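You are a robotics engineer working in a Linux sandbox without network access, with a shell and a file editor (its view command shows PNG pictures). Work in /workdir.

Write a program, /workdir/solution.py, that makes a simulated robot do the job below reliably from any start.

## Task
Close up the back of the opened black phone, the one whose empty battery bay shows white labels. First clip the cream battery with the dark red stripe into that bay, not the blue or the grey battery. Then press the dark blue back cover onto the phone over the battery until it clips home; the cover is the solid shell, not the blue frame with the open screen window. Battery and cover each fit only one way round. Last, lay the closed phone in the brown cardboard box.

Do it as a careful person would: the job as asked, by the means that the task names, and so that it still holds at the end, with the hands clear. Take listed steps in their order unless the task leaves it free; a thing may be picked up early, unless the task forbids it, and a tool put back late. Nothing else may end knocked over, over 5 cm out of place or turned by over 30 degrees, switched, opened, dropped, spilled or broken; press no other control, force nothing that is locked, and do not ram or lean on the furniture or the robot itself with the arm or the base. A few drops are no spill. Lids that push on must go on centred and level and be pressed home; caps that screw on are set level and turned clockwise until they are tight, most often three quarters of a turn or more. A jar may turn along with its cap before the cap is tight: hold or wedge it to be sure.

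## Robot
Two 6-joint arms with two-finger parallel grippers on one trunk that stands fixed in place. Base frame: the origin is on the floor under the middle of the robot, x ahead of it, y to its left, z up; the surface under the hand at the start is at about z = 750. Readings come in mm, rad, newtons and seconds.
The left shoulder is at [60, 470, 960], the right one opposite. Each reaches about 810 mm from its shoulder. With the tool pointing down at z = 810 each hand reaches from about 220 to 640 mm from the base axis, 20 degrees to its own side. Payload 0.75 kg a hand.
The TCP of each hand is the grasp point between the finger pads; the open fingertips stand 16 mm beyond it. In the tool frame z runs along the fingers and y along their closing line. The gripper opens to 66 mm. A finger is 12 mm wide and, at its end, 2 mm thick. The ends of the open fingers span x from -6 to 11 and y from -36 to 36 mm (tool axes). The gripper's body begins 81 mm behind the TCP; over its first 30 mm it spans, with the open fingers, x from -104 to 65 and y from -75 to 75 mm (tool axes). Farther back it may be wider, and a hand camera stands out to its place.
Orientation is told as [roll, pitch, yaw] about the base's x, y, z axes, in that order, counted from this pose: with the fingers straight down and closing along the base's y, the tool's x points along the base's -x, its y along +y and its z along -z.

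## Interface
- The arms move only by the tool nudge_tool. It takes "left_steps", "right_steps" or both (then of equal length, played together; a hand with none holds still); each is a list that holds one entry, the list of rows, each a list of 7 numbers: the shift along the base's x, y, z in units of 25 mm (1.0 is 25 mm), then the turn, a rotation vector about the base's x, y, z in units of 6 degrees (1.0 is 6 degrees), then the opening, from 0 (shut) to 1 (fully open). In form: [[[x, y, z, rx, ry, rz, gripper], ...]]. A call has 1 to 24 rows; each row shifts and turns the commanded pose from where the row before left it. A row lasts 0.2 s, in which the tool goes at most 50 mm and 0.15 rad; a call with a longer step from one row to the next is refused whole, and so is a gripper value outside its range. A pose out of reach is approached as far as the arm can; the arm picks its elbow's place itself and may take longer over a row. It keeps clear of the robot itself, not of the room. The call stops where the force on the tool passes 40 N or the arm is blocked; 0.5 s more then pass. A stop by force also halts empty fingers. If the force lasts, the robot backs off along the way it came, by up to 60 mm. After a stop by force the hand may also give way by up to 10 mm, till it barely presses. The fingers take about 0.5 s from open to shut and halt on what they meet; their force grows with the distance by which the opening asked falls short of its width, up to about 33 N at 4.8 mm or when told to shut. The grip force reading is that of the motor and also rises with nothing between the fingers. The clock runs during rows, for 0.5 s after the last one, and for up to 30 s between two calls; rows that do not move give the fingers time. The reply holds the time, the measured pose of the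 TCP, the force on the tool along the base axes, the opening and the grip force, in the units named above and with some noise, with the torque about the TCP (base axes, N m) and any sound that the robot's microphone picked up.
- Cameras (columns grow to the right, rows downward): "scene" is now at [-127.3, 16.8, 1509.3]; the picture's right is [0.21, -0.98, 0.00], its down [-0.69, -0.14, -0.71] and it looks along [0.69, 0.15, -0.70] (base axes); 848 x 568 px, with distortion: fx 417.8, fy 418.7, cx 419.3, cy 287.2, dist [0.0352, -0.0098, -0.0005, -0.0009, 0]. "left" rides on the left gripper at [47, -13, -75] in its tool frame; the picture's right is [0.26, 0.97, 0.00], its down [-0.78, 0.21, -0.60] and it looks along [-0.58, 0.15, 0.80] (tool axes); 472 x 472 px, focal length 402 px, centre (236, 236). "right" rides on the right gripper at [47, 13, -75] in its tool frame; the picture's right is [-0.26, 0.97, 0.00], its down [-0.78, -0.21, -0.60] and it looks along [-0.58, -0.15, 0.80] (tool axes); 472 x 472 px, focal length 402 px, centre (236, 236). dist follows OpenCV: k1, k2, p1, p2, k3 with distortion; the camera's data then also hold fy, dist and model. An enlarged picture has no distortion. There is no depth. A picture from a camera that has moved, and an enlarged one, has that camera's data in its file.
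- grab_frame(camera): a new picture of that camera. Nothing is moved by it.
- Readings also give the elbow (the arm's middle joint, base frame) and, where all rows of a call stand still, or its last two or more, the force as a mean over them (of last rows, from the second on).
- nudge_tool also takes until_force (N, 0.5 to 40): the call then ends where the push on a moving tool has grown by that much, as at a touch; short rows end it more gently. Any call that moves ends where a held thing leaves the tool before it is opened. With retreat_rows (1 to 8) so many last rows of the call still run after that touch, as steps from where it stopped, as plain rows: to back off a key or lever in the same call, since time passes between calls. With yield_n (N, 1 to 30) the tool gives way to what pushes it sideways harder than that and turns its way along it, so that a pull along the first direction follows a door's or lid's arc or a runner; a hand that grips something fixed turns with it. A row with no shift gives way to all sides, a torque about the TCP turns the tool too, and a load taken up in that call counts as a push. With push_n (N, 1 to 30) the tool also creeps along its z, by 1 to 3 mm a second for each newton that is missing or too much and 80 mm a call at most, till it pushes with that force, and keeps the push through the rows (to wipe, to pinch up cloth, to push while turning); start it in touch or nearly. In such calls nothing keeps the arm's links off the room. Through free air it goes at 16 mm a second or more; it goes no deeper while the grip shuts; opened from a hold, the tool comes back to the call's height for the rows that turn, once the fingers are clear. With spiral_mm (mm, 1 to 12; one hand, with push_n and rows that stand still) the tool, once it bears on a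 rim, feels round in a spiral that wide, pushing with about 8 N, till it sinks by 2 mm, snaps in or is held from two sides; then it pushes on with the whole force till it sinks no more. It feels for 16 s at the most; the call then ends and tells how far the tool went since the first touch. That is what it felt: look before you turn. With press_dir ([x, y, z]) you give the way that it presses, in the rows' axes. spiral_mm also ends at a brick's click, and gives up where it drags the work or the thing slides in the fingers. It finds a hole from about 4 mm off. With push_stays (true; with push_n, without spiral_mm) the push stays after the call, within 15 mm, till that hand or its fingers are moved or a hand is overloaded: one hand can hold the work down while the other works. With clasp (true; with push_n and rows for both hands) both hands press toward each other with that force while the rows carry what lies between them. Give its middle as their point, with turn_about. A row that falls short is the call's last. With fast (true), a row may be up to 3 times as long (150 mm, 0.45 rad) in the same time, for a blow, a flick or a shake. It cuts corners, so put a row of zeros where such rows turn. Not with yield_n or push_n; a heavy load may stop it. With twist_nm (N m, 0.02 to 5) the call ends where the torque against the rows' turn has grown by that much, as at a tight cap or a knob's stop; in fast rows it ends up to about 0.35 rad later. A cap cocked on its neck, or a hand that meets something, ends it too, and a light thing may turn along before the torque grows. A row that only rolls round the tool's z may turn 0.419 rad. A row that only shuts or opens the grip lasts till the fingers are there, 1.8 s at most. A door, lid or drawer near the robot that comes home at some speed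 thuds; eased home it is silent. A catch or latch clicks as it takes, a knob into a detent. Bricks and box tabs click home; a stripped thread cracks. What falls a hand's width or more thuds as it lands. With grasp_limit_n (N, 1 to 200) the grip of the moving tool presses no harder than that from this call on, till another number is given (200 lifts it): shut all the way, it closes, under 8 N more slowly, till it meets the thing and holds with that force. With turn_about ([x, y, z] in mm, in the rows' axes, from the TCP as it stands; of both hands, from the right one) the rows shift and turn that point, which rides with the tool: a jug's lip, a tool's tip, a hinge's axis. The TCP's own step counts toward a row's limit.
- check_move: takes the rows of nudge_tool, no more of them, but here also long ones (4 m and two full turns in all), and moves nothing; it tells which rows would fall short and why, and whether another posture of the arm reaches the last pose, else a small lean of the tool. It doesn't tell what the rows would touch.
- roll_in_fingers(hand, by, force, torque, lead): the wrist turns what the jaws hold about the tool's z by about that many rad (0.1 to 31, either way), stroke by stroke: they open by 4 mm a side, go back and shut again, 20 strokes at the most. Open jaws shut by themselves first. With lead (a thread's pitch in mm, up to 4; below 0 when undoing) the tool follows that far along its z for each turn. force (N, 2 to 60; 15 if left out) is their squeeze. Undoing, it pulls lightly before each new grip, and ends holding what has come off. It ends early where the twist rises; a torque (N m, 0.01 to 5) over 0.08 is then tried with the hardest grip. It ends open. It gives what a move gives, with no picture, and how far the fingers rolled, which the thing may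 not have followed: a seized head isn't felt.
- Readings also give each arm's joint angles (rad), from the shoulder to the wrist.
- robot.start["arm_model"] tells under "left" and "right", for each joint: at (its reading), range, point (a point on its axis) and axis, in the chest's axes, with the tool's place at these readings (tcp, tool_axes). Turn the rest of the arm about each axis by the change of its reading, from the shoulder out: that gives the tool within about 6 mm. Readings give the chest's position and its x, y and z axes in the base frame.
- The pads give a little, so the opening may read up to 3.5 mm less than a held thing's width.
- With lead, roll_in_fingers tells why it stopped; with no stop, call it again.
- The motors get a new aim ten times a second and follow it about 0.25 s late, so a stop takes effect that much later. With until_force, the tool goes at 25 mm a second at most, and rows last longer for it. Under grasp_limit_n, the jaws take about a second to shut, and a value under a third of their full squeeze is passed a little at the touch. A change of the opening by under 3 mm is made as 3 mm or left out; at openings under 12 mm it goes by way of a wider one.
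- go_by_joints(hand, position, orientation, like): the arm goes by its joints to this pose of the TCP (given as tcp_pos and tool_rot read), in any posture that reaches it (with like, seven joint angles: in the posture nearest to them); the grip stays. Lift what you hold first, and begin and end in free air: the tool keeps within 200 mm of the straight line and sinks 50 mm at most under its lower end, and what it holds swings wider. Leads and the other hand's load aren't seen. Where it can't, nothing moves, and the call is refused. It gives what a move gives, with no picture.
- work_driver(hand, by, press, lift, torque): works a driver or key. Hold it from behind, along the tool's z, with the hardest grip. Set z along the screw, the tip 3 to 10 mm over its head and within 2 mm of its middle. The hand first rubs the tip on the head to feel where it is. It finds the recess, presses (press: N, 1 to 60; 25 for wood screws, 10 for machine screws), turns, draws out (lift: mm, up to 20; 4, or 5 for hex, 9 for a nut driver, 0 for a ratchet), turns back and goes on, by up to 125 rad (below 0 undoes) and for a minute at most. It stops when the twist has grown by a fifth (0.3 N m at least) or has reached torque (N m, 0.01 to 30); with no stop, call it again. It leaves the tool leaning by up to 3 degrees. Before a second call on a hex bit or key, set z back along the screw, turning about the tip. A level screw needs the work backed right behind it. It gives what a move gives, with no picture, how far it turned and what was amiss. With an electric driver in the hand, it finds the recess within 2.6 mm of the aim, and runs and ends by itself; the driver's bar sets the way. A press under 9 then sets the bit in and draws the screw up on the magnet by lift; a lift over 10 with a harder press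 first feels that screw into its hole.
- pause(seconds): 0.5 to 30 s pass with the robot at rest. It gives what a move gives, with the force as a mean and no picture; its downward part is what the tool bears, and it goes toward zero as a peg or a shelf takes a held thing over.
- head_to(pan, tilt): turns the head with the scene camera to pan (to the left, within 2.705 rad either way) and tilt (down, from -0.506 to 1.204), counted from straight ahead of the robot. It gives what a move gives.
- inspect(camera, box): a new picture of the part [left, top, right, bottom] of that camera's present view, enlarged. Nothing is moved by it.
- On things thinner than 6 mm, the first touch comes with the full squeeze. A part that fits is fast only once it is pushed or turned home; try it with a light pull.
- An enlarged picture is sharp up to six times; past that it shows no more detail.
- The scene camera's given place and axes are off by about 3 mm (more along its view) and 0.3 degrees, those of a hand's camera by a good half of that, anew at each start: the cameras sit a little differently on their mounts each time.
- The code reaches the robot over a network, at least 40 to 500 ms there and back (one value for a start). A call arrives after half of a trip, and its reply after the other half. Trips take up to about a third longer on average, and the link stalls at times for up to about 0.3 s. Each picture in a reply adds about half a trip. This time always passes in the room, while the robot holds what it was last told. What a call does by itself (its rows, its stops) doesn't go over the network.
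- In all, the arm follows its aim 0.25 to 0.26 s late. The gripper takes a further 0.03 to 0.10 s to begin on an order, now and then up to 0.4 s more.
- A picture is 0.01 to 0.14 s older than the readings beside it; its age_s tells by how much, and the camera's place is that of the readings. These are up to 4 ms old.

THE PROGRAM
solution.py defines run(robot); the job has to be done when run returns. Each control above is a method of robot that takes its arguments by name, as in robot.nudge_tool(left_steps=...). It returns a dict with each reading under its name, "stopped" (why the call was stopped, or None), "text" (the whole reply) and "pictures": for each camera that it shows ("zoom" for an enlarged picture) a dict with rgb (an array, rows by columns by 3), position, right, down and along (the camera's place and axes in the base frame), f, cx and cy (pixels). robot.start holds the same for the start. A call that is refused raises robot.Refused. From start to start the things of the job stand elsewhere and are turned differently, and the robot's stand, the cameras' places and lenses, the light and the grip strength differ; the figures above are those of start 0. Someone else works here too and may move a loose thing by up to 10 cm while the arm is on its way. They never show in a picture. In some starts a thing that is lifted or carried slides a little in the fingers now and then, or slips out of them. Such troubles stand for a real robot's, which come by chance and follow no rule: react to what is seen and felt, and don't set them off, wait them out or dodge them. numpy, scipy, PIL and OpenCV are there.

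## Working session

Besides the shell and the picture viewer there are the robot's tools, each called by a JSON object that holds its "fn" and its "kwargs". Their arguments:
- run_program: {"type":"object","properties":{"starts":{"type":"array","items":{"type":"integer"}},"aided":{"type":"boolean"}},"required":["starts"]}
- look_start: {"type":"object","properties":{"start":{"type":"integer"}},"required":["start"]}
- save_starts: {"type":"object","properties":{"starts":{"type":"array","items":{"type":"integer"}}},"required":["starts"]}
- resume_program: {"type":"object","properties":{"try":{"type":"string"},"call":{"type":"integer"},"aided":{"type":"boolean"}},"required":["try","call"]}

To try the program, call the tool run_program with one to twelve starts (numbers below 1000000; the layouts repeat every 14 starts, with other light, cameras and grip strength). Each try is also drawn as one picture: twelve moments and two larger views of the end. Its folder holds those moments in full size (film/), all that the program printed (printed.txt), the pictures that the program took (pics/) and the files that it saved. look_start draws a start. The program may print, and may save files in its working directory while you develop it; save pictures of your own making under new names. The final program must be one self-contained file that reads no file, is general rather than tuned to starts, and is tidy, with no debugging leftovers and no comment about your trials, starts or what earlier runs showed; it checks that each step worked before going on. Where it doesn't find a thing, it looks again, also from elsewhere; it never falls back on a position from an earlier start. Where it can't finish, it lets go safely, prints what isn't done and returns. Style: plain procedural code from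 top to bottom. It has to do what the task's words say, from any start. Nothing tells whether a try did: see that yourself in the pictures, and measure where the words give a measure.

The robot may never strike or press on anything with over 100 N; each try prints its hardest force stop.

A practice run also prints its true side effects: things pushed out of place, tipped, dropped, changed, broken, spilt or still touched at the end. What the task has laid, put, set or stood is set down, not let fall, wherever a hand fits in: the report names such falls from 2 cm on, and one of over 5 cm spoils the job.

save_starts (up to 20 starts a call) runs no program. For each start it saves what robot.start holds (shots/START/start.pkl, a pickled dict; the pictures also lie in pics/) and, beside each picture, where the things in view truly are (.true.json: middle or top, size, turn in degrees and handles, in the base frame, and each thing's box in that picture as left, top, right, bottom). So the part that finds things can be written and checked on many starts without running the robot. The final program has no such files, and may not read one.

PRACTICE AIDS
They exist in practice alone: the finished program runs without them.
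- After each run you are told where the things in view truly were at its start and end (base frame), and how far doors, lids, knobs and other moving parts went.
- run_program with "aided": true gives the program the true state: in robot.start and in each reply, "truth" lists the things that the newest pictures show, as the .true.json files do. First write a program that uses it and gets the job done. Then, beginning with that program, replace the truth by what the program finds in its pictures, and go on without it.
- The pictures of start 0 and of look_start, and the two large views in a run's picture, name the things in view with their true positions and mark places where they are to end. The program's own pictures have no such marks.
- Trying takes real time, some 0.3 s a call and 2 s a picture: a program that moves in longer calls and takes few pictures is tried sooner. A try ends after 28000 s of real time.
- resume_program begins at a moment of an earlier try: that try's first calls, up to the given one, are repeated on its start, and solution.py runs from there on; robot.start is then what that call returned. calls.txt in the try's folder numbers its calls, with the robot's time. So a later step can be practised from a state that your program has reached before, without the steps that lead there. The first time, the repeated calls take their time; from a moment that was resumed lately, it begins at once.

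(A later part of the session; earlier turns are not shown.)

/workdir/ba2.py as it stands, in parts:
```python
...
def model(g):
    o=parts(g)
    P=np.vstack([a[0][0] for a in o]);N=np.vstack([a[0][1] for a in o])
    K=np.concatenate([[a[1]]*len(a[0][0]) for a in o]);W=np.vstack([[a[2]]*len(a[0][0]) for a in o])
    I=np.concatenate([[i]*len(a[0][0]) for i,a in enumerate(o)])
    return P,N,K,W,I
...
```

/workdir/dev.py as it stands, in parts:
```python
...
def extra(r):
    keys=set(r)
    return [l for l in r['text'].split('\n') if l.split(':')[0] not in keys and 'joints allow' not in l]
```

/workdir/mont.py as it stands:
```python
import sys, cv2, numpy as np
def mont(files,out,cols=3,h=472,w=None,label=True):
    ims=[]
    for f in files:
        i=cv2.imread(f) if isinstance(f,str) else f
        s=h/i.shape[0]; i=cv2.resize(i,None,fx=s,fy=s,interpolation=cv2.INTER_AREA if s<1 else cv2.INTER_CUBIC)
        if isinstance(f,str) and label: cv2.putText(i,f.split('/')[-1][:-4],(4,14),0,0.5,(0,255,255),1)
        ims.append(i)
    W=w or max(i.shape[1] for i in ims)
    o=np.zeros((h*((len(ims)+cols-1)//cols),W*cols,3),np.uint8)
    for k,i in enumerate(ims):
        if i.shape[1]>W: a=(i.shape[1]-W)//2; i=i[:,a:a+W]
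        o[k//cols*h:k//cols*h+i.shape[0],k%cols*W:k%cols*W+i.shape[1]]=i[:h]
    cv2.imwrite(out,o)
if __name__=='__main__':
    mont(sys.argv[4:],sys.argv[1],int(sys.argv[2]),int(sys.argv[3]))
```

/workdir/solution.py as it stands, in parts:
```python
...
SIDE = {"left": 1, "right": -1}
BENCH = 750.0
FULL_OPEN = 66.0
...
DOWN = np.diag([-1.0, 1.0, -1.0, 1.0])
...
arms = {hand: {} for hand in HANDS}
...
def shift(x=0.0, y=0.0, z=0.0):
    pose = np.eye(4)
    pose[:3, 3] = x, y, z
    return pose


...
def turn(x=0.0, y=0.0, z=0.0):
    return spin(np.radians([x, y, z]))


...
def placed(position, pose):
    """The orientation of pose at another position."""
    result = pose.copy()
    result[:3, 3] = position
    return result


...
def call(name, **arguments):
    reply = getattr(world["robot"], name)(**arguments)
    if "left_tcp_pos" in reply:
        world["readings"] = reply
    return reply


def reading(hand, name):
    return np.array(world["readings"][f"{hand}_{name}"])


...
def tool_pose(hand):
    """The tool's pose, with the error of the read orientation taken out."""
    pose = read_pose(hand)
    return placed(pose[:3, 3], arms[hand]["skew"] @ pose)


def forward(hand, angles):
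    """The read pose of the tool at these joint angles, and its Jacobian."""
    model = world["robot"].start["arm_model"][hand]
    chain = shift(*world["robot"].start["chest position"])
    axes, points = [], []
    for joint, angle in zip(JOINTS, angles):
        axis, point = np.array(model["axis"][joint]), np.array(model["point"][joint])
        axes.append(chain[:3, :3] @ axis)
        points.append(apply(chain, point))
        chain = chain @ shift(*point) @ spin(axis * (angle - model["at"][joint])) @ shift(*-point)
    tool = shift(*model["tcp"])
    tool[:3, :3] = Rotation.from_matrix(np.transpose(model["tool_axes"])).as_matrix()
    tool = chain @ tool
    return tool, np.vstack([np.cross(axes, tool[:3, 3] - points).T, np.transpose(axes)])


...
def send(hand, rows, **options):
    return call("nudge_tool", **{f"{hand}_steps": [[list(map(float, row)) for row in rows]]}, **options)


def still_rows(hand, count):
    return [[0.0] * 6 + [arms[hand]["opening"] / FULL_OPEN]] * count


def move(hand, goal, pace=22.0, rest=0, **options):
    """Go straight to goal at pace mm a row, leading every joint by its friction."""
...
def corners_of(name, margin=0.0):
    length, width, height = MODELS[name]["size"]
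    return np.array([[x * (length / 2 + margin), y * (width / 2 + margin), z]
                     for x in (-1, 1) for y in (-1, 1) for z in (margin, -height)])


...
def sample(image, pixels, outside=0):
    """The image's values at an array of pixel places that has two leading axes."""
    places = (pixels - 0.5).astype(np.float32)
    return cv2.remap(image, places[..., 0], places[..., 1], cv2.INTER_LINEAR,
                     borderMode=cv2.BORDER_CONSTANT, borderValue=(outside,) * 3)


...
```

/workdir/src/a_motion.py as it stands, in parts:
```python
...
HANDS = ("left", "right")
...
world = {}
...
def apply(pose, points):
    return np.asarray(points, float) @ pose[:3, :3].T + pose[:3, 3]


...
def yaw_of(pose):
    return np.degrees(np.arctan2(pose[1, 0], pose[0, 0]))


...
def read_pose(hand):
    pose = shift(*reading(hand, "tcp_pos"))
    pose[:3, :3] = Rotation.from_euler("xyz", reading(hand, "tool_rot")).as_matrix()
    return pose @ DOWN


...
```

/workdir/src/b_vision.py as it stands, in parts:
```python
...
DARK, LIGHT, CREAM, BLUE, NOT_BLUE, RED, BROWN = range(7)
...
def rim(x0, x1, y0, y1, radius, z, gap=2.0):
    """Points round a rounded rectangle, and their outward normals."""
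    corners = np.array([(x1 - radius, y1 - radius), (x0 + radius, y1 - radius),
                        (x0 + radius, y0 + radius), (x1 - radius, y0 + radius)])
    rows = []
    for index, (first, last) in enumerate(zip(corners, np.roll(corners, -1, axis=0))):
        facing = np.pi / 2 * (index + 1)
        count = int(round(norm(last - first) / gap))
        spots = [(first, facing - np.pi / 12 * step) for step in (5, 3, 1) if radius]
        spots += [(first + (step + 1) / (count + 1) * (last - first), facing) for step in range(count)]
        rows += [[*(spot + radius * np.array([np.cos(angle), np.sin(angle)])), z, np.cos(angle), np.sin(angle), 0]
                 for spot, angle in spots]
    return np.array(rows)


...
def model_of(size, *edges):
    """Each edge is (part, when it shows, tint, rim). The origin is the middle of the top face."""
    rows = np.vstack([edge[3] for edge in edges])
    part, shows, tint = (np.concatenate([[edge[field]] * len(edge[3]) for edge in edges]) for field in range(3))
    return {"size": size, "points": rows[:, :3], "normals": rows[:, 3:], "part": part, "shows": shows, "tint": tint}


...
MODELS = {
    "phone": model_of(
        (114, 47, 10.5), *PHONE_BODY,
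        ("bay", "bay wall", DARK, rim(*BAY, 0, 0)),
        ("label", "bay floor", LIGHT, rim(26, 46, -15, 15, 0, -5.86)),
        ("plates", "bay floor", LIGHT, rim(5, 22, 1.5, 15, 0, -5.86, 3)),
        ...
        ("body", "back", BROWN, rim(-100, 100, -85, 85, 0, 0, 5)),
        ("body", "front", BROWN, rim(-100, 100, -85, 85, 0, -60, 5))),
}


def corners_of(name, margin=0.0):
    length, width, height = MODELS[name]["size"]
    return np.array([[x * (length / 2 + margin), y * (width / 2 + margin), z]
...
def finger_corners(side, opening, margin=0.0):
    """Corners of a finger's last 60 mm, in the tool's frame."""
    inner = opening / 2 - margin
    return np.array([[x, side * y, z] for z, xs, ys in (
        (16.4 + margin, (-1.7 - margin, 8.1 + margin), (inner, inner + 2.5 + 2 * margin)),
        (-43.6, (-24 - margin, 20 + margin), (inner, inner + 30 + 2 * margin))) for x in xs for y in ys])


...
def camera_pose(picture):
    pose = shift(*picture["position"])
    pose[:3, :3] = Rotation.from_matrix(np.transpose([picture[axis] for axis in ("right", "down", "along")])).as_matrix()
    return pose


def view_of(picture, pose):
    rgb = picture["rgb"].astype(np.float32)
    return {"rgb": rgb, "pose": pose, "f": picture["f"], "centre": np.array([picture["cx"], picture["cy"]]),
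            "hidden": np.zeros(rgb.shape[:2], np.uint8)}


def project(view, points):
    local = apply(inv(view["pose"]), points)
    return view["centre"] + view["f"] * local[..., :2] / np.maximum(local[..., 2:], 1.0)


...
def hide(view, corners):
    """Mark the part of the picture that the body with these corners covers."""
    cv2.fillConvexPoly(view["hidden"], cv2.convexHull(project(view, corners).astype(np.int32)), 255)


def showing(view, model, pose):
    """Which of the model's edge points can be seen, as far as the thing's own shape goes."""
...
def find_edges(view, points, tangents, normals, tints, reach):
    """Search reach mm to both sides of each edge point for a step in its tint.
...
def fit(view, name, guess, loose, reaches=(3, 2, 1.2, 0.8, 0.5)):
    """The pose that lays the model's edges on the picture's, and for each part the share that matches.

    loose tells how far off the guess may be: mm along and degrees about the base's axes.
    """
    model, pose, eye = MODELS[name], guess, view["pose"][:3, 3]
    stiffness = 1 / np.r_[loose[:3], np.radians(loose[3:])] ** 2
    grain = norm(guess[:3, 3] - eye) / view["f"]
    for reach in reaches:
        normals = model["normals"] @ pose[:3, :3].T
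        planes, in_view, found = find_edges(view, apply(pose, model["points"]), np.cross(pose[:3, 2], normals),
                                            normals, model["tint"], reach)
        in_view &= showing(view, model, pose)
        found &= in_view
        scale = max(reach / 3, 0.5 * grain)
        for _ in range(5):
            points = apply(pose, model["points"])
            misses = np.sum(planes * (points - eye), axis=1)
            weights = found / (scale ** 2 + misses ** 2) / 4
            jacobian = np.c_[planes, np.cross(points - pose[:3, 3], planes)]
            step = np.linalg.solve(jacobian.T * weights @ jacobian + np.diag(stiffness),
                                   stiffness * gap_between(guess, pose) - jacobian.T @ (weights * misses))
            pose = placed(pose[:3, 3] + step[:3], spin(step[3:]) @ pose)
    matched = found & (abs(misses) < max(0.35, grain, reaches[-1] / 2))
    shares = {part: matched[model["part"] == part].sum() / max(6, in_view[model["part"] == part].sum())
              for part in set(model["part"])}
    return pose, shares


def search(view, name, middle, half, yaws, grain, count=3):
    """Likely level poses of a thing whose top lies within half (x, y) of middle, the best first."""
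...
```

View /workdir/tmp/a.png

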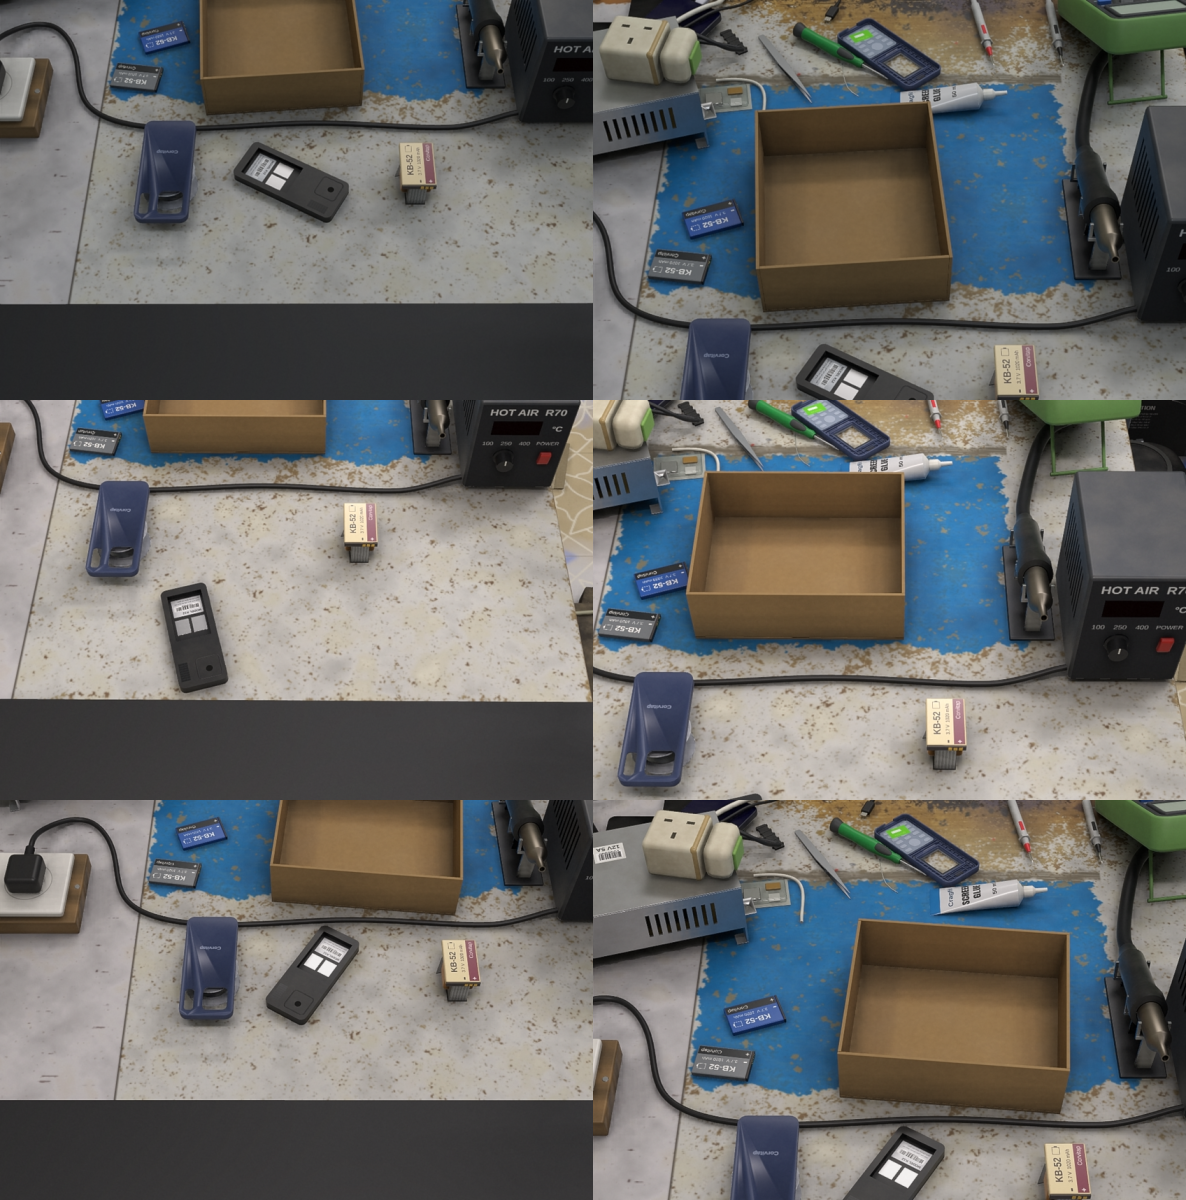

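```bash
cd /workdir && cat > lib.py <<'EOF'
import glob,numpy as np,cv2,pickle,json,time
exec(''.join(open(f).read() for f in sorted(glob.glob('/workdir/src/[a-y]_*.py'))))
from mont import mont
np.set_printoptions(suppress=True,linewidth=200,precision=2)
def draw(view,items,gamma=.8,hidden=False):
    im=(255*(view['rgb'][...,::-1]/255.)**gamma).astype(np.uint8).copy()
    if hidden: im[view['hidden']>0,2]=120
    for name,pose in items:
        m=MODELS[name]; s=showing(view,m,pose)
        for a in project(view,apply(pose,m['points'][s])): cv2.circle(im,(int(a[0]*4-2),int(a[1]*4-2)),3,(0,255,0),-1,cv2.LINE_AA,2)
    return im
def desc(p): return f"{p[:3,3].round(1)} rpy {Rotation.from_matrix(p[:3,:3]).as_euler('xyz',degrees=True).round(1)}"
def sh(s): return {str(k):round(float(v),2) for k,v in s.items()}
def loadpic(f):
    j=json.load(open(f[:-4]+'.json')); j['rgb']=cv2.imread(f)[...,::-1].copy(); return j
EOF
cat > t_survey.py <<'EOF'
from lib import *
TN={'phone':'opened keypad phone','battery':'cream phone battery','cover':'phone back cover','box':'box for repaired phones'}
for s in range(14,21):
    d=pickle.load(open(f'runs/012_start{s}/log.pkl','rb'))
    T={t['name']:t for t in d['start']['truth'] if 'centre' in t}
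    for name,z,which,mid,half,grain in (('phone',760.5,'near',(350,20),(130,230),2),('battery',790,'near',(350,20),(130,230),2),('cover',784,'near',(350,20),(130,230),2),('box',810,'far',(560,0),(150,200),4)):
        v=view_of(d[which],camera_pose(d[which])); t0=time.time()
        c=search(v,name,np.array([*mid,z]),half,np.arange(0,360 if name!='box' else 180,4),grain)
        t1=time.time()
        R=[fit(v,name,g,[10,10,1,.5,.5,10] if name!='box' else [10,10,4,3,3,10],(4,3,2,1.2,.8) if name!='box' else (10,6,4,3,2)) for g in c]
        t=T[TN[name]]
        R.sort(key=lambda r:-np.mean(list(r[1].values())))
        p=R[0][0]
        print(s,name,(p[:3,3]-t['centre']).round(1),round((yaw_of(p)-t['yaw']+90*(name!='box')+90)%(360 if name!='box' else 180)-90,1),sh(R[0][1]),'others',[(round(np.mean(list(r[1].values())),2),int(norm(r[0][:3,3]-p[:3,3]))) for r in R[1:]],round(t1-t0,1))
EOF
python3 t_survey.py
```

```text
14 phone [-2.3 -3.4  5.8] -0.0 {'label': 1.0, 'body': 1.0, 'bay': 1.0, 'plates': 1.0} others [(np.float64(0.65), 51), (np.float64(0.28), 0)] 0.8
14 battery [-0.6 -3.8  2.2] -0.1 {'body': 0.81, 'stripe': 1.0, 'cap': 1.0} others [(np.float64(0.94), 0), (np.float64(0.8), 312)] 0.5
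14 cover [-2.1 -3.3  4.6] -0.2 {'body': 0.97, 'windows': 0.68} others [(np.float64(0.83), 0), (np.float64(0.31), 129)] 0.7
14 box [-1.7 -3.1 31.1] 0.3 {'body': 0.97} others [(np.float64(0.97), 0), (np.float64(0.65), 51)] 0.1
15 phone [1.6 2.7 4.1] 0.1 {'label': 1.0, 'body': 1.0, 'bay': 1.0, 'plates': 1.0} others [(np.float64(0.7), 51), (np.float64(0.29), 0)] 0.6
15 battery [0.  2.6 2. ] -0.2 {'body': 0.9, 'stripe': 1.0, 'cap': 1.0} others [(np.float64(0.97), 0), (np.float64(0.37), 301)] 0.5
15 cover [1.  1.6 3.9] -0.2 {'body': 0.98, 'windows': 0.66} others [(np.float64(0.82), 0), (np.float64(0.5), 0)] 0.6
15 box [ 2.7  1.5 26.7] -0.2 {'body': 1.0} others [(np.float64(0.59), 34), (np.float64(0.53), 32)] 0.1
16 phone [1.1 0.3 3.9] -0.4 {'label': 1.0, 'body': 1.0, 'bay': 1.0, 'plates': 1.0} others [(np.float64(1.0), 0), (np.float64(0.28), 0)] 0.8
16 battery [0.9 0.2 2.1] -0.4 {'body': 0.91, 'stripe': 1.0, 'cap': 1.0} others [(np.float64(0.97), 0), (np.float64(0.77), 313)] 0.7
16 cover [ 0.3 -0.2  4. ] 0.1 {'body': 0.99, 'windows': 0.68} others [(np.float64(0.84), 0), (np.float64(0.5), 0)] 0.7
16 box [ 1.6  0.1 29.2] 0.3 {'body': 0.95} others [(np.float64(0.66), 39), (np.float64(0.64), 26)] 0.2
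17 phone [ 5.2 -3.9  4.8] -0.1 {'label': 1.0, 'body': 0.99, 'bay': 1.0, 'plates': 1.0} others [(np.float64(0.44), 23), (np.float64(0.28), 0)] 0.8
17 battery [ 6.2 -3.4  2. ] -0.0 {'body': 0.81, 'stripe': 1.0, 'cap': 1.0} others [(np.float64(0.94), 0), (np.float64(0.77), 309)] 0.5
17 cover [ 3.9 -4.4  4. ] 0.2 {'body': 0.99, 'windows': 0.68} others [(np.float64(0.83), 0), (np.float64(0.51), 0)] 0.6
17 box [ 7.6 -2.5 27.2] 0.5 {'body': 0.99} others [(np.float64(0.53), 17), (np.float64(0.48), 25)] 0.1
18 phone [ 7.2 -1.9  6.5] -0.6 {'label': 1.0, 'body': 1.0, 'bay': 1.0, 'plates': 1.0} others [(np.float64(0.47), 22), (np.float64(0.31), 0)] 0.8
18 battery [ 8.2 -3.1  2.4] -0.3 {'body': 0.8, 'stripe': 1.0, 'cap': 1.0} others [(np.float64(0.93), 0), (np.float64(0.77), 314)] 0.5
18 cover [ 8.5 -1.4  5. ] -0.7 {'body': 0.97, 'windows': 0.68} others [(np.float64(0.82), 0), (np.float64(0.43), 0)] 0.8
18 box [ 7.6 -3.5 34.9] -0.4 {'body': 1.0} others [(np.float64(0.7), 57), (np.float64(0.47), 25)] 0.2
19 phone [1.4 4.4 5.4] -0.1 {'label': 1.0, 'body': 0.99, 'bay': 1.0, 'plates': 1.0} others [(np.float64(0.42), 23), (np.float64(0.37), 0)] 0.8
19 battery [1.9 3.8 2. ] 0.1 {'body': 0.77, 'stripe': 1.0, 'cap': 1.0} others [(np.float64(0.92), 0), (np.float64(0.77), 315)] 0.6
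19 cover [1.1 4.3 4.7] -0.0 {'body': 0.96, 'windows': 0.68} others [(np.float64(0.82), 0), (np.float64(0.48), 0)] 0.8
19 box [ 2.   4.5 30.8] -0.2 {'body': 0.94} others [(np.float64(0.48), 24), (np.float64(0.47), 24)] 0.2
20 phone [-0.2  0.7  6.2] -0.6 {'label': 1.0, 'body': 1.0, 'bay': 1.0, 'plates': 1.0} others [(np.float64(0.42), 21), (np.float64(0.29), 0)] 0.7
20 battery [1.7 0.2 2.2] 0.0 {'body': 0.8, 'stripe': 1.0, 'cap': 1.0} others [(np.float64(0.93), 0), (np.float64(0.76), 315)] 0.4
20 cover [0.1 1.6 5. ] 0.1 {'body': 0.99, 'windows': 0.67} others [(np.float64(0.83), 0), (np.float64(0.31), 151)] 0.6
20 box [-0.6  1.4 34. ] 0.2 {'body': 1.0} others [(np.float64(0.51), 24), (np.float64(0.51), 20)] 0.1
```

```bash
cd /workdir && python3 - <<'EOF'
s=open('src/b_vision.py').read()
s=s.replace('''    """Points round a rounded rectangle, and their outward normals."""''','''    """Points round a rounded rectangle: a row holds a point, its outward normal and its tangent."""''')
s=s.replace('''        rows += [[*(spot + radius * np.array([np.cos(angle), np.sin(angle)])), z, np.cos(angle), np.sin(angle), 0]
                 for spot, angle in spots]
    return np.array(rows)
''','''        for spot, angle in spots:
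            cos, sin = np.cos(angle), np.sin(angle)
            rows.append([spot[0] + radius * cos, spot[1] + radius * sin, z, cos, sin, 0, -sin, cos, 0])
    return np.array(rows)


def stroke(first, last, normal):
    """Rows like those of rim for a straight edge."""
    way = np.subtract(last, first)
    return np.array([[*(first + part * way), *normal, *way / norm(way)] for part in np.linspace(0.1, 0.9, 12)])
''')
s=s.replace('''    return {"size": size, "points": rows[:, :3], "normals": rows[:, 3:], "part": part, "shows": shows, "tint": tint}
''','''    return {"size": size, "points": rows[:, :3], "normals": rows[:, 3:6], "tangents": rows[:, 6:],
            "part": part, "shows": shows, "tint": tint}
''')
s=s.replace('''        ("body", "front", BROWN, rim(-100, 100, -85, 85, 0, -60, 5))),
''','''        ("body", "front", BROWN, rim(-100, 100, -85, 85, 0, -60, 5))),
    "open fingers": model_of((12, 71, 0), *[edge for side in (-1, 1) for edge in (
        ("tips", "always", DARK, stroke((8.1, 33 * side, 16.4), (-1.67, 33 * side, 16.4), (0, -side, 1))),
        ("insides", "always", DARK, stroke((-1.67, 33 * side, 16.4), (-9.02, 35.1 * side, -3.6), (0, -side, 0))),
        ("outsides", "always", DARK, stroke((8.1, 35.5 * side, 16.4), (12, 44.6 * side, -3.6), (0, side, 0))))]),
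''')
s=s.replace('''        normals = model["normals"] @ pose[:3, :3].T
        planes, in_view, found = find_edges(view, apply(pose, model["points"]), np.cross(pose[:3, 2], normals),
                                            normals, model["tint"], reach)
''','''        planes, in_view, found = find_edges(view, apply(pose, model["points"]), model["tangents"] @ pose[:3, :3].T,
                                            model["normals"] @ pose[:3, :3].T, model["tint"], reach)
''')
s=s.replace("facing = np.pi / 2 * (index + 1)","side = np.pi / 2 * (index + 1)").replace("(first, facing - np.pi / 12 * step)","(first, side - np.pi / 12 * step)").replace("(last - first), facing) for step","(last - first), side) for step")
open('src/b_vision.py','w').write(s)
EOF
cat > t_fing.py <<'EOF'
from lib import *
ims=[]
for s in range(14,21):
    d=pickle.load(open(f'runs/012_start{s}/log.pkl','rb'))
    world['readings']=d['start']
    for h in HANDS:
        mount=inv(read_pose(h))@camera_pose(d['start']['pictures'][h])
        o=[]
        for pic in (d['start']['pictures'][h],d[h]):
            v=view_of(pic,mount)
            p,q=fit(v,'open fingers',np.eye(4),[3,3,3,.05,.05,.05],(5,4,3,2,1.2,.8,.5))
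            o.append(f"{p[:3,3]} {sh(q)}")
            if s<16:
                for sd in (-1,1): hide(v,apply(p,finger_corners(sd,66,.5)))
                ims.append(draw(v,[('open fingers',p)],hidden=True))
        print(s,h,*o)
mont(ims,'tmp/a.png',4,330)
EOF
python3 t_fing.py
```

```text
14 left [0.84 0.79 1.47] {'outsides': 0.75, 'insides': 0.92, 'tips': 0.83} [0.85 0.76 1.37] {'outsides': 1.0, 'insides': 1.0, 'tips': 1.0}
14 right [ 0.08 -1.43  0.33] {'outsides': 0.96, 'insides': 0.71, 'tips': 1.0} [ 0.09 -1.4   0.33] {'outsides': 1.0, 'insides': 1.0, 'tips': 1.0}
15 left [-1.84  0.92  2.63] {'outsides': 1.0, 'insides': 0.92, 'tips': 1.0} [-1.8   0.9   2.58] {'outsides': 1.0, 'insides': 1.0, 'tips': 1.0}
15 right [ 1.93 -0.02  1.53] {'outsides': 0.92, 'insides': 0.71, 'tips': 1.0} [ 1.94 -0.02  1.49] {'outsides': 1.0, 'insides': 1.0, 'tips': 1.0}
16 left [-0.79  1.13  0.89] {'outsides': 0.88, 'insides': 0.96, 'tips': 1.0} [-0.76  1.1   0.79] {'outsides': 1.0, 'insides': 1.0, 'tips': 1.0}
16 right [ 0.21 -1.08  0.31] {'outsides': 0.92, 'insides': 0.67, 'tips': 0.79} [ 0.21 -1.06  0.3 ] {'outsides': 1.0, 'insides': 1.0, 'tips': 1.0}
17 left [-2.17 -0.21 -2.47] {'outsides': 0.75, 'insides': 1.0, 'tips': 1.0} [-2.19 -0.23 -2.56] {'outsides': 1.0, 'insides': 1.0, 'tips': 1.0}
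17 right [-0.25  1.17  1.76] {'outsides': 0.46, 'insides': 0.88, 'tips': 0.62} [-0.24  1.18  1.79] {'outsides': 1.0, 'insides': 1.0, 'tips': 1.0}
18 left [-0.19 -0.71  0.93] {'outsides': 1.0, 'insides': 0.54, 'tips': 0.83} [ 0.84 -0.16 -2.1 ] {'outsides': 1.0, 'insides': 1.0, 'tips': 1.0}
18 right [ 1.63  0.14 -1.7 ] {'outsides': 1.0, 'insides': 0.83, 'tips': 0.5} [ 1.62  0.14 -1.99] {'outsides': 1.0, 'insides': 1.0, 'tips': 1.0}
19 left [ 0.07 -1.38 -0.17] {'outsides': 0.96, 'insides': 1.0, 'tips': 1.0} [ 0.07 -1.4  -0.26] {'outsides': 1.0, 'insides': 1.0, 'tips': 1.0}
19 right [1.3  1.76 0.72] {'outsides': 0.58, 'insides': 1.0, 'tips': 0.62} [1.26 1.75 0.49] {'outsides': 1.0, 'insides': 1.0, 'tips': 1.0}
20 left [-0.12  0.41  0.9 ] {'outsides': 0.92, 'insides': 1.0, 'tips': 1.0} [-0.12  0.39  0.82] {'outsides': 1.0, 'insides': 1.0, 'tips': 1.0}
20 right [ 0.23 -0.21 -0.69] {'outsides': 0.88, 'insides': 1.0, 'tips': 0.67} [ 0.24 -0.2  -0.74] {'outsides': 1.0, 'insides': 1.0, 'tips': 1.0}
```

View /workdir/tmp/a.png

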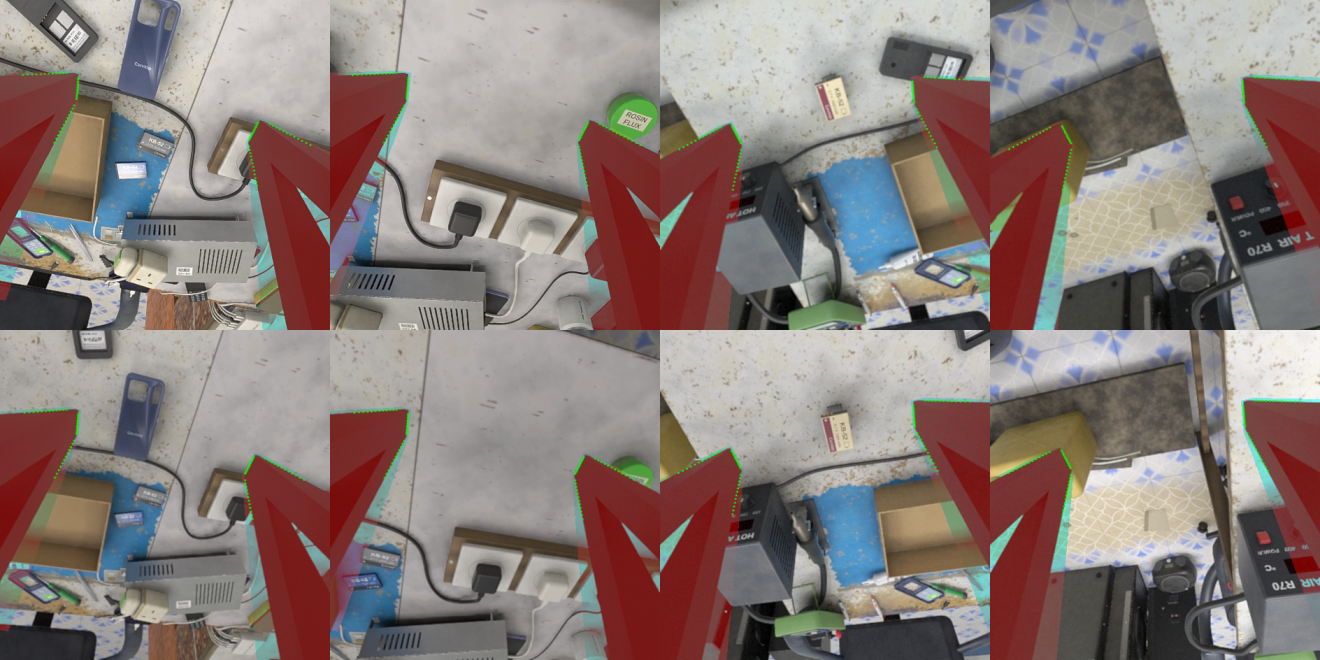

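```bash
cd /workdir && cat > src/c_seeing.py <<'EOF'


# ---------------------------------------------------------------- finding things

LEVEL = [10, 10, 1, 0.5, 0.5, 10]
ANYHOW = [10, 10, 8, 4, 4, 8]
CLOSE = [2, 2, 2, 1, 1, 1.5]
NEAR_AREA = (np.array([350.0, 20.0]), np.array([130.0, 250.0]))
FAR_AREA = (np.array([570.0, 0.0]), np.array([170.0, 230.0]))


def merit_of(shares):
    return np.mean(list(shares.values()))


def head_view(corners):
    """An enlarged picture from the head camera that takes in these points."""
    pixels = project(world["head"], corners)
    limit = np.array(world["head"]["rgb"].shape[1::-1])
    box = np.r_[np.clip(pixels.min(axis=0), 0, limit - 20), np.clip(pixels.max(axis=0), 20, limit)]
    picture = call("inspect", camera="scene", box=[int(edge) for edge in box])["pictures"]["zoom"]
    return view_of(picture, camera_pose(picture))


def turn_head(pan, tilt):
    call("head_to", pan=pan, tilt=tilt)
    picture = call("grab_frame", camera="scene")["pictures"]["scene"]
    world["head"] = view_of(picture, camera_pose(picture))


def area_view(area):
    middle, half = area
    return head_view([[*(middle + (half + 30) * [x, y]), z] for x in (-1, 1) for y in (-1, 1) for z in (BENCH, BENCH + 50)])


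def colour_at(view, pose, xs, ys):
    spots = apply(pose, [[[x, y, 0] for x in np.linspace(*xs, 9)] for y in np.linspace(*ys, 9)])
    return np.median(sample(view["rgb"], project(view, spots)).reshape(-1, 3), axis=0) + 1


def has_colours(view, name, pose):
    if name == "battery":
        cream, stripe = colour_at(view, pose, (-18, 24), (-4, 15)), colour_at(view, pose, (-20, 24), (-14, -8))
        return cream[0] > 1.08 * cream[2] and stripe[0] > 1.12 * stripe[1] and cream[1] > 1.15 * stripe[1]
    if name == "cover":
        shell = colour_at(view, pose, (-20, 50), (-20, 20))
        return shell[2] > 1.15 * shell[0]
    return True


def spot(view, name, area, heights):
    """The pose of a thing that lies in the area with its top at one of these heights, or None."""
    big = name == "box"
    found = []
    for height in heights:
        for guess in search(view, name, np.array([*area[0], height]), area[1], np.arange(0, 360, 4), 4 if big else 2):
            pose, shares = fit(view, name, guess, [10, 10, 4, 3, 3, 10] if big else LEVEL,
                               (10, 6, 4, 3, 2) if big else (4, 3, 2, 1.2, 0.8))
            if merit_of(shares) > 0.68 and has_colours(view, name, pose):
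                found.append((merit_of(shares), pose))
    return max(found, key=lambda entry: entry[0])[1] if found else None


def hand_view(hand):
    """A picture from the hand's camera, placed by the corrected pose of the tool, with the fingers masked."""
    arm = arms[hand]
    picture = call("grab_frame", camera=hand)["pictures"][hand]
    tool = camera_pose(picture) @ inv(arm["given mount"])
    tool = placed(tool[:3, 3], arm["skew"] @ tool)
    view = view_of(picture, tool @ arm["mount"])
    view["tool"] = tool
    for side in (-1, 1):
        hide(view, apply(tool, finger_corners(side, reading(hand, "opening"), 0.8)))
    return view


def calibrate(hand):
    """Find where the camera really sits on the hand from how it sees the open fingers."""
    arm = arms[hand]
    view = view_of(call("grab_frame", camera=hand)["pictures"][hand], arm["given mount"])
    fits = [fit(view, "open fingers", shift(z=depth), [3, 3, 3, 0.05, 0.05, 0.05], (5, 4, 3, 2, 1.2, 0.8, 0.5))
            for depth in (0, -3, 3)]
    fingers, shares = max(fits, key=lambda entry: merit_of(entry[1]))
    arm["mount"] = inv(fingers) @ arm["given mount"]
    return merit_of(shares) > 0.85


def locate(view, name, guess, span=0):
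    """A thing's pose in a hand's picture and how well it matches; span is how far from the guess to search."""
    guesses = [guess]
    for rise in (0, -8, 8) if span else ():
        guesses += search(view, name, guess[:3, 3] + [0, 0, rise], (span, span), yaw_of(guess) + np.arange(-12, 13, 3), 1.5, 2)
    fits = [fit(view, name, start, ANYHOW, (5, 4, 3, 2, 1.2, 0.8, 0.5)) for start in guesses]
    pose, shares = max(fits, key=lambda entry: merit_of(entry[1]))
    return pose, shares


def learn_skew(hand, view, seen, level):
    """Correct the tool's orientation so that a thing seen in the view lies as it is known to; gives its new pose."""
    change = shift(*view["tool"][:3, 3]) @ placed([0, 0, 0], level @ inv(seen)) @ shift(*-view["tool"][:3, 3])
    arms[hand]["skew"] = placed([0, 0, 0], change) @ arms[hand]["skew"]
    return change @ seen
EOF
cat > src/d_handling.py <<'EOF'


# ---------------------------------------------------------------- handling

TIP = np.array([3.2, 0.0, 16.4])


def set_opening(hand, opening, **options):
    arms[hand]["opening"] = opening
    return send(hand, still_rows(hand, 2), **options)


def park(hand):
    move(hand, shift(250, SIDE[hand] * 330, 960) @ DOWN)


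def begin(robot):
    world.update(robot=robot, readings=robot.start)
    for hand in HANDS:
        mount = inv(read_pose(hand)) @ camera_pose(robot.start["pictures"][hand])
        arms[hand].update({"skew": np.eye(4), "lead": np.zeros(6), "opening": FULL_OPEN, "given mount": mount, "mount": mount})
    for hand in HANDS:
        park(hand)
    turn_head(0.0, 1.0)
    for hand in HANDS:
        calibrate(hand)
EOF
cat > mains/common.py <<'EOF'

import sys,pickle,os
def desc(p): return f"{p[:3,3].round(1)} rpy {Rotation.from_matrix(p[:3,:3]).as_euler('xyz',degrees=True).round(1)}"
def sh(s): return ' '.join(f'{k}:{v:.2f}' for k,v in sorted(s.items()))
def extra(r):
    keys=set(r)
    return [l for l in r['text'].split('\n') if l.split(':')[0] not in keys and 'joints allow' not in l]
NCALL=[0]
_call=call
def call(name,**a):
    r=_call(name,**a); NCALL[0]+=1
    if name in('nudge_tool','pause') and (extra(r) or r['stopped']): print('   #',NCALL[0],r['time'],r['stopped'],extra(r))
    return r
SHOT=[0]
def shot(view,items,tag=''):
    im=(255*(view['rgb'][...,::-1]/255.)**.75).astype(np.uint8).copy()
    for name,pose in items:
        m=MODELS[name]; s=showing(view,m,pose)
        for a in project(view,apply(pose,m['points'][s])):
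            if 0<a[0]<im.shape[1] and 0<a[1]<im.shape[0] and not view['hidden'][int(a[1]),int(a[0])]: cv2.circle(im,(int(a[0]*4-2),int(a[1]*4-2)),3,(0,255,0),-1,cv2.LINE_AA,2)
    cv2.putText(im,f'{SHOT[0]} {tag}',(5,20),0,.6,(0,0,255),2); cv2.imwrite(f'v{SHOT[0]:03d}.jpg',im); SHOT[0]+=1
def keep(tag,**kw):
    pickle.dump((arms,{k:v for k,v in world.items() if k not in('robot','readings')},world['robot'].start.get('arm_model'),kw),open(f'/workdir/tmp/state_{tag}.pkl','wb')); print('KEPT',tag,'call',NCALL[0])
def restore(robot,tag):
    a,w,m,kw=pickle.load(open(f'/workdir/tmp/state_{tag}.pkl','rb'))
    for h in HANDS: arms[h].update(a[h])
    world.update(w); world.update(robot=robot,readings=robot.start)
    if 'left_tcp_pos' not in robot.start: call('pause',seconds=.5)
    return kw
def run(robot):
    sys.stdout=open('out.txt','w',buffering=1); np.set_printoptions(suppress=True,linewidth=250,precision=1)
    test(robot)
EOF
cat > build.sh <<'EOF'
#!/bin/bash
cd /workdir
if [ -n "$1" ]; then cat src/[a-y]_*.py mains/common.py "$@" > solution.py; else cat src/[a-z]_*.py > solution.py; fi
python3 -m py_compile solution.py
EOF
cat > last.sh <<'EOF'
#!/bin/bash
# prints out.txt of the newest run, makes tmp/a.png from the listed shots
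cd /workdir; d=$(ls -d runs/* | tail -1); echo $d; cat $d/out.txt; tail -5 $d/printed.txt
EOF
cat > shots.py <<'EOF'
import sys,glob
from mont import mont
d=sys.argv[1] if sys.argv[1]!='-' else sorted(glob.glob('runs/*'))[-1]
fs=sorted(glob.glob(d+'/v*.jpg'))
if len(sys.argv)>2: fs=[fs[int(i)] for i in sys.argv[2:]]
mont(fs,'tmp/a.png',min(4,len(fs)) if len(fs)!=6 else 3,350 if len(fs)>6 else 420)
EOF
chmod +x last.sh
cat > mains/bat1.py <<'EOF'
def test(robot):
    begin(robot)
    v=area_view(NEAR_AREA)
    phone=spot(v,'phone',NEAR_AREA,[760.5]); bat=spot(v,'battery',NEAR_AREA,[790])
    print(desc(phone),desc(bat))
    h='right'
    G=shift(3.2,0,16.4-2.8)@DOWN
    level=shift()@turn(z=yaw_of(bat))
    set_opening(h,50)
    move(h,shift(z=45)@bat@G,rest=1)
    v=hand_view(h); p,s=locate(v,'battery',bat,20); shot(v,[('battery',p)]); print('bat',desc(p),sh(s))
    bat=learn_skew(h,v,p,level); print('skew',desc(arms[h]['skew']))
    for up in (25,14,7,3,0):
        move(h,shift(z=up)@bat@G,pace=6,rest=1)
        v=hand_view(h); bat,s=locate(v,'battery',bat); print(up,'bat',desc(bat),sh(s),'| tool err',desc(inv(bat)@v['tool']@inv(G)))
    shot(v,[('battery',bat)])
    r=set_opening(h,0); print(r[h+'_opening'],r[h+'_grip_force'])
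    v=hand_view(h); bat,s=locate(v,'battery',bat); print('gripped',sh(s),desc(inv(bat)@v['tool']@inv(G)))
    move(h,shift(z=40)@tool_pose(h),pace=10,rest=1)
    held=inv(v['tool'])@bat
    v=hand_view(h); bat,s=locate(v,'battery',v['tool']@held); print('lifted',sh(s),desc(inv(bat)@v['tool']@inv(G)))
    held=inv(v['tool'])@bat; shot(v,[('battery',bat)])
    seat=shift(22,0,5)
    level=turn(z=yaw_of(phone))
    move(h,shift(z=45)@phone@seat@inv(held),rest=1)
    v=hand_view(h); hide(v,apply(v['tool']@held,corners_of('battery',1))); p,s=locate(v,'phone',phone,20); shot(v,[('phone',p)]); print('phone',desc(p),sh(s))
    phone=learn_skew(h,v,p,level); print('skew',desc(arms[h]['skew']))
    for up in (25,14,8):
        move(h,shift(z=up)@phone@seat@inv(held),pace=6,rest=1)
        v=hand_view(h); bat,sb=locate(v,'battery',v['tool']@held); held=inv(v['tool'])@bat
        hide(v,apply(bat,corners_of('battery',1))); phone,s=locate(v,'phone',phone); shot(v,[('phone',phone)])
        print(up,'phone',desc(phone),sh(s),'| rel',desc(inv(phone@seat)@bat))
    call('pause',seconds=.5)
    keep('bat',phone=phone,held=held)
    for up in (5,3,1,-1,-3):
        move(h,shift(z=up)@phone@seat@inv(held),pace=3,rest=1)
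        v=hand_view(h); bat,sb=locate(v,'battery',v['tool']@held); held=inv(v['tool'])@bat
        hide(v,apply(bat,corners_of('battery',1))); phone,s=fit(v,'phone',phone,CLOSE); shot(v,[('phone',phone)])
        print(up,'phone',desc(phone),sh(s),'| rel',desc(inv(phone@seat)@bat),reading(h,'contact_force'))
EOF
./build.sh mains/bat1.py
```

```text
(no output)
```

{"fn": "run_program", "kwargs": {"starts": [3]}}

```text
start 3: the program ran to its end; ended at 42 s after 43 calls; force stops 0; side effects: phone is still touched; battery is still touched; picture: runs/013_start3/film.png
truly, at the start (base frame, mm): opened keypad phone middle [313.0, 17.0, 756.0], turned 64.0 degrees; box for repaired phones top [581.0, -29.0, 752.0], turned 102.0 degrees; hot air station plug middle [460.0, 350.0, 783.0], turned 90.0 degrees; phone back cover middle [350.0, 150.0, 781.0], turned 90.0 degrees; cream phone battery middle [350.0, -100.0, 788.0], turned 90.0 degrees; grey phone battery middle [495.0, 200.0, 753.0], turned 172.0 degrees; solder wire spool middle [366.0, 150.0, 763.0], turned 90.0 degrees; small transformer middle [354.0, -101.0, 767.0], turned 90.0 degrees; hot air station flex middle [463.0, 118.0, 757.0]; hot air heat knob middle [419.0, -252.0, 808.0], turned to -0.0 degrees (shut -120.0, open 120.0); blue phone battery middle [555.0, 175.0, 753.0], turned -160.0 degrees; charging hub plug middle [460.0, 447.0, 783.0], turned 90.0 degrees; cream socket adaptor middle [689.0, 233.0, 841.0], turned 80.0 degrees; hot air switch middle [424.0, -295.0, 807.0], turned to 12.0 degrees (shut 12.0, open -12.0); hot air station middle [495.0, -266.0, 817.0], turned -90.0 degrees; steel power unit middle [680.0, 311.0, 786.0], turned 107.0 degrees
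truly, at the end (base frame, mm): opened keypad phone middle [314.0, 18.0, 756.0], turned 64.0 degrees; box for repaired phones top [581.0, -29.0, 752.0], turned 102.0 degrees; cream phone battery middle [331.0, 10.0, 762.0], turned 63.0 degrees; small transformer middle [354.0, -100.0, 767.0], turned 90.0 degrees; solder wire spool middle [366.0, 150.0, 763.0], turned 90.0 degrees; phone back cover middle [350.0, 150.0, 781.0], turned 90.0 degrees; hot air station flex middle [463.0, 118.0, 757.0]; green flux lid middle [280.0, 480.0, 771.0], turned 90.0 degrees; box for repaired phones middle [581.0, -29.0, 780.0], turned 102.0 degrees; grey phone battery middle [495.0, 200.0, 753.0], turned 172.0 degrees; flux jar middle [280.0, 480.0, 762.0], turned 90.0 degrees; hot air station plug middle [460.0, 350.0, 783.0], turned 90.0 degrees; hot air heat knob middle [419.0, -252.0, 808.0], turned to -0.0 degrees (shut -120.0, open 120.0); blue phone battery middle [555.0, 175.0, 753.0], turned -160.0 degrees; hot air cradle middle [543.0, -188.0, 780.0], turned 90.0 degrees; hot air handpiece middle [534.0, -188.0, 795.0], turned -180.0 degrees
truly, parts that move: hot air heat knob turns from -120 (shut) to 120 (open) degrees: -0 at the start, -0 to -0 on the way, -0 at the end; hot air switch turns from 12 (shut) to -12 (open) degrees: 12 at the start, 12 to 12 on the way, 12 at the end
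```

```bash
cd /workdir && ./last.sh; python3 shots.py -
```

```text
runs/013_start3
[315.5  28.8 762.1] rpy [  0.2  -0.8 -26.4] [353.6 -89.2 790.4] rpy [ 0.  -0.5 -0.1]
bat [350.2 -95.5 789.7] rpy [-0.5 -1.4 -1.9] body:0.97 cap:1.00 stripe:1.00
skew [0. 0. 0.] rpy [0.5 1.3 1.8]
25 bat [348.8 -95.2 789.6] rpy [ 0.3 -0.4  0. ] body:0.97 cap:1.00 stripe:1.00 | tool err [-0.5 -0.1 25.1] rpy [-0.4  0.4 -0.1]
14 bat [349.  -95.3 789.5] rpy [ 0.8 -0.7  0.1] body:0.96 cap:1.00 stripe:1.00 | tool err [-0.6 -0.1 14.1] rpy [-0.7  0.4 -0.2]
7 bat [348.8 -95.4 789.2] rpy [ 1.  -0.8  0.1] body:0.93 cap:1.00 stripe:1.00 | tool err [-0.2 -0.4  6.9] rpy [-0.4  0.2 -0.2]
3 bat [349.  -95.5 789.3] rpy [ 0.6 -1.2  0.2] body:0.94 cap:1.00 stripe:0.91 | tool err [-0.8 -0.4  3. ] rpy [0.6 0.4 0.2]
0 bat [349.  -95.4 789.4] rpy [ 0.8 -1.3  0.3] body:0.94 cap:1.00 stripe:0.91 | tool err [0.5 2.3 1.6] rpy [ 0.2 -0.1 -0.1]
33.0 28.2
gripped body:0.84 cap:1.00 stripe:0.96 [0.6 0.2 0.4] rpy [-4.5 -0.4 -0.1]
lifted body:0.71 cap:1.00 stripe:0.98 [0.6 0.2 0.5] rpy [-4.8 -0.6 -0.1]
phone [310.4  24.7 761.8] rpy [  0.1  -0.3 -26.3] bay:0.83 body:1.00 label:0.00 plates:0.00
skew [0. 0. 0.] rpy [0.6 1.7 1.6]
25 phone [309.6  24.  759.4] rpy [ -0.2   0.7 -26.8] bay:0.17 body:1.00 label:0.00 plates:0.00 | rel [ 0.8  1.2 26.4] rpy [-0.9 -0.9  0.3]
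14 phone [309.4  23.8 759.6] rpy [ -0.2   0.6 -26.7] bay:0.00 body:1.00 label:0.00 plates:0.00 | rel [-0.3 -0.8 14.7] rpy [-0.   0.2 -0.3]
8 phone [309.3  23.6 759.4] rpy [ -0.2   0.8 -26.7] bay:0.00 body:1.00 label:0.00 plates:0.00 | rel [-1.7  1.9 10.9] rpy [0.2 0.  0.1]
KEPT bat call 33
5 phone [309.2  23.3 759.2] rpy [ -0.2   0.8 -26.7] bay:0.00 body:1.00 label:0.00 plates:0.00 | rel [ 0.2 -2.1  2.6] rpy [-0.2  0.   0.1] [1.6 3.7 4.2]
3 phone [309.3  23.6 759.3] rpy [ -0.2   0.8 -26.8] bay:0.00 body:0.97 label:0.00 plates:0.00 | rel [-0.2  2.6  3.8] rpy [0.  0.1 0.1] [-11.8 -21.9   2.3]
1 phone [309.2  23.4 759.5] rpy [ -0.2   0.8 -26.8] bay:0.00 body:1.00 label:0.00 plates:0.00 | rel [-0.8  0.3  0.6] rpy [-0.2 -0.3  0.1] [13.9 25.  -6.7]
-1 phone [309.2  23.4 759.7] rpy [ -0.2   0.7 -26.9] bay:0.00 body:1.00 label:0.00 plates:0.00 | rel [-0.2  0.5  0.3] rpy [ 0.2 -0.2  0.2] [12.4 24.  -4.8]
-3 phone [312.   23.5 759.5] rpy [  0.    0.3 -26.7] bay:0.00 body:1.00 label:0.00 plates:0.00 | rel [-2.8  0.4 -1.1] rpy [-0.   3.8 -0.6] [5.1 8.7 5.3]
```

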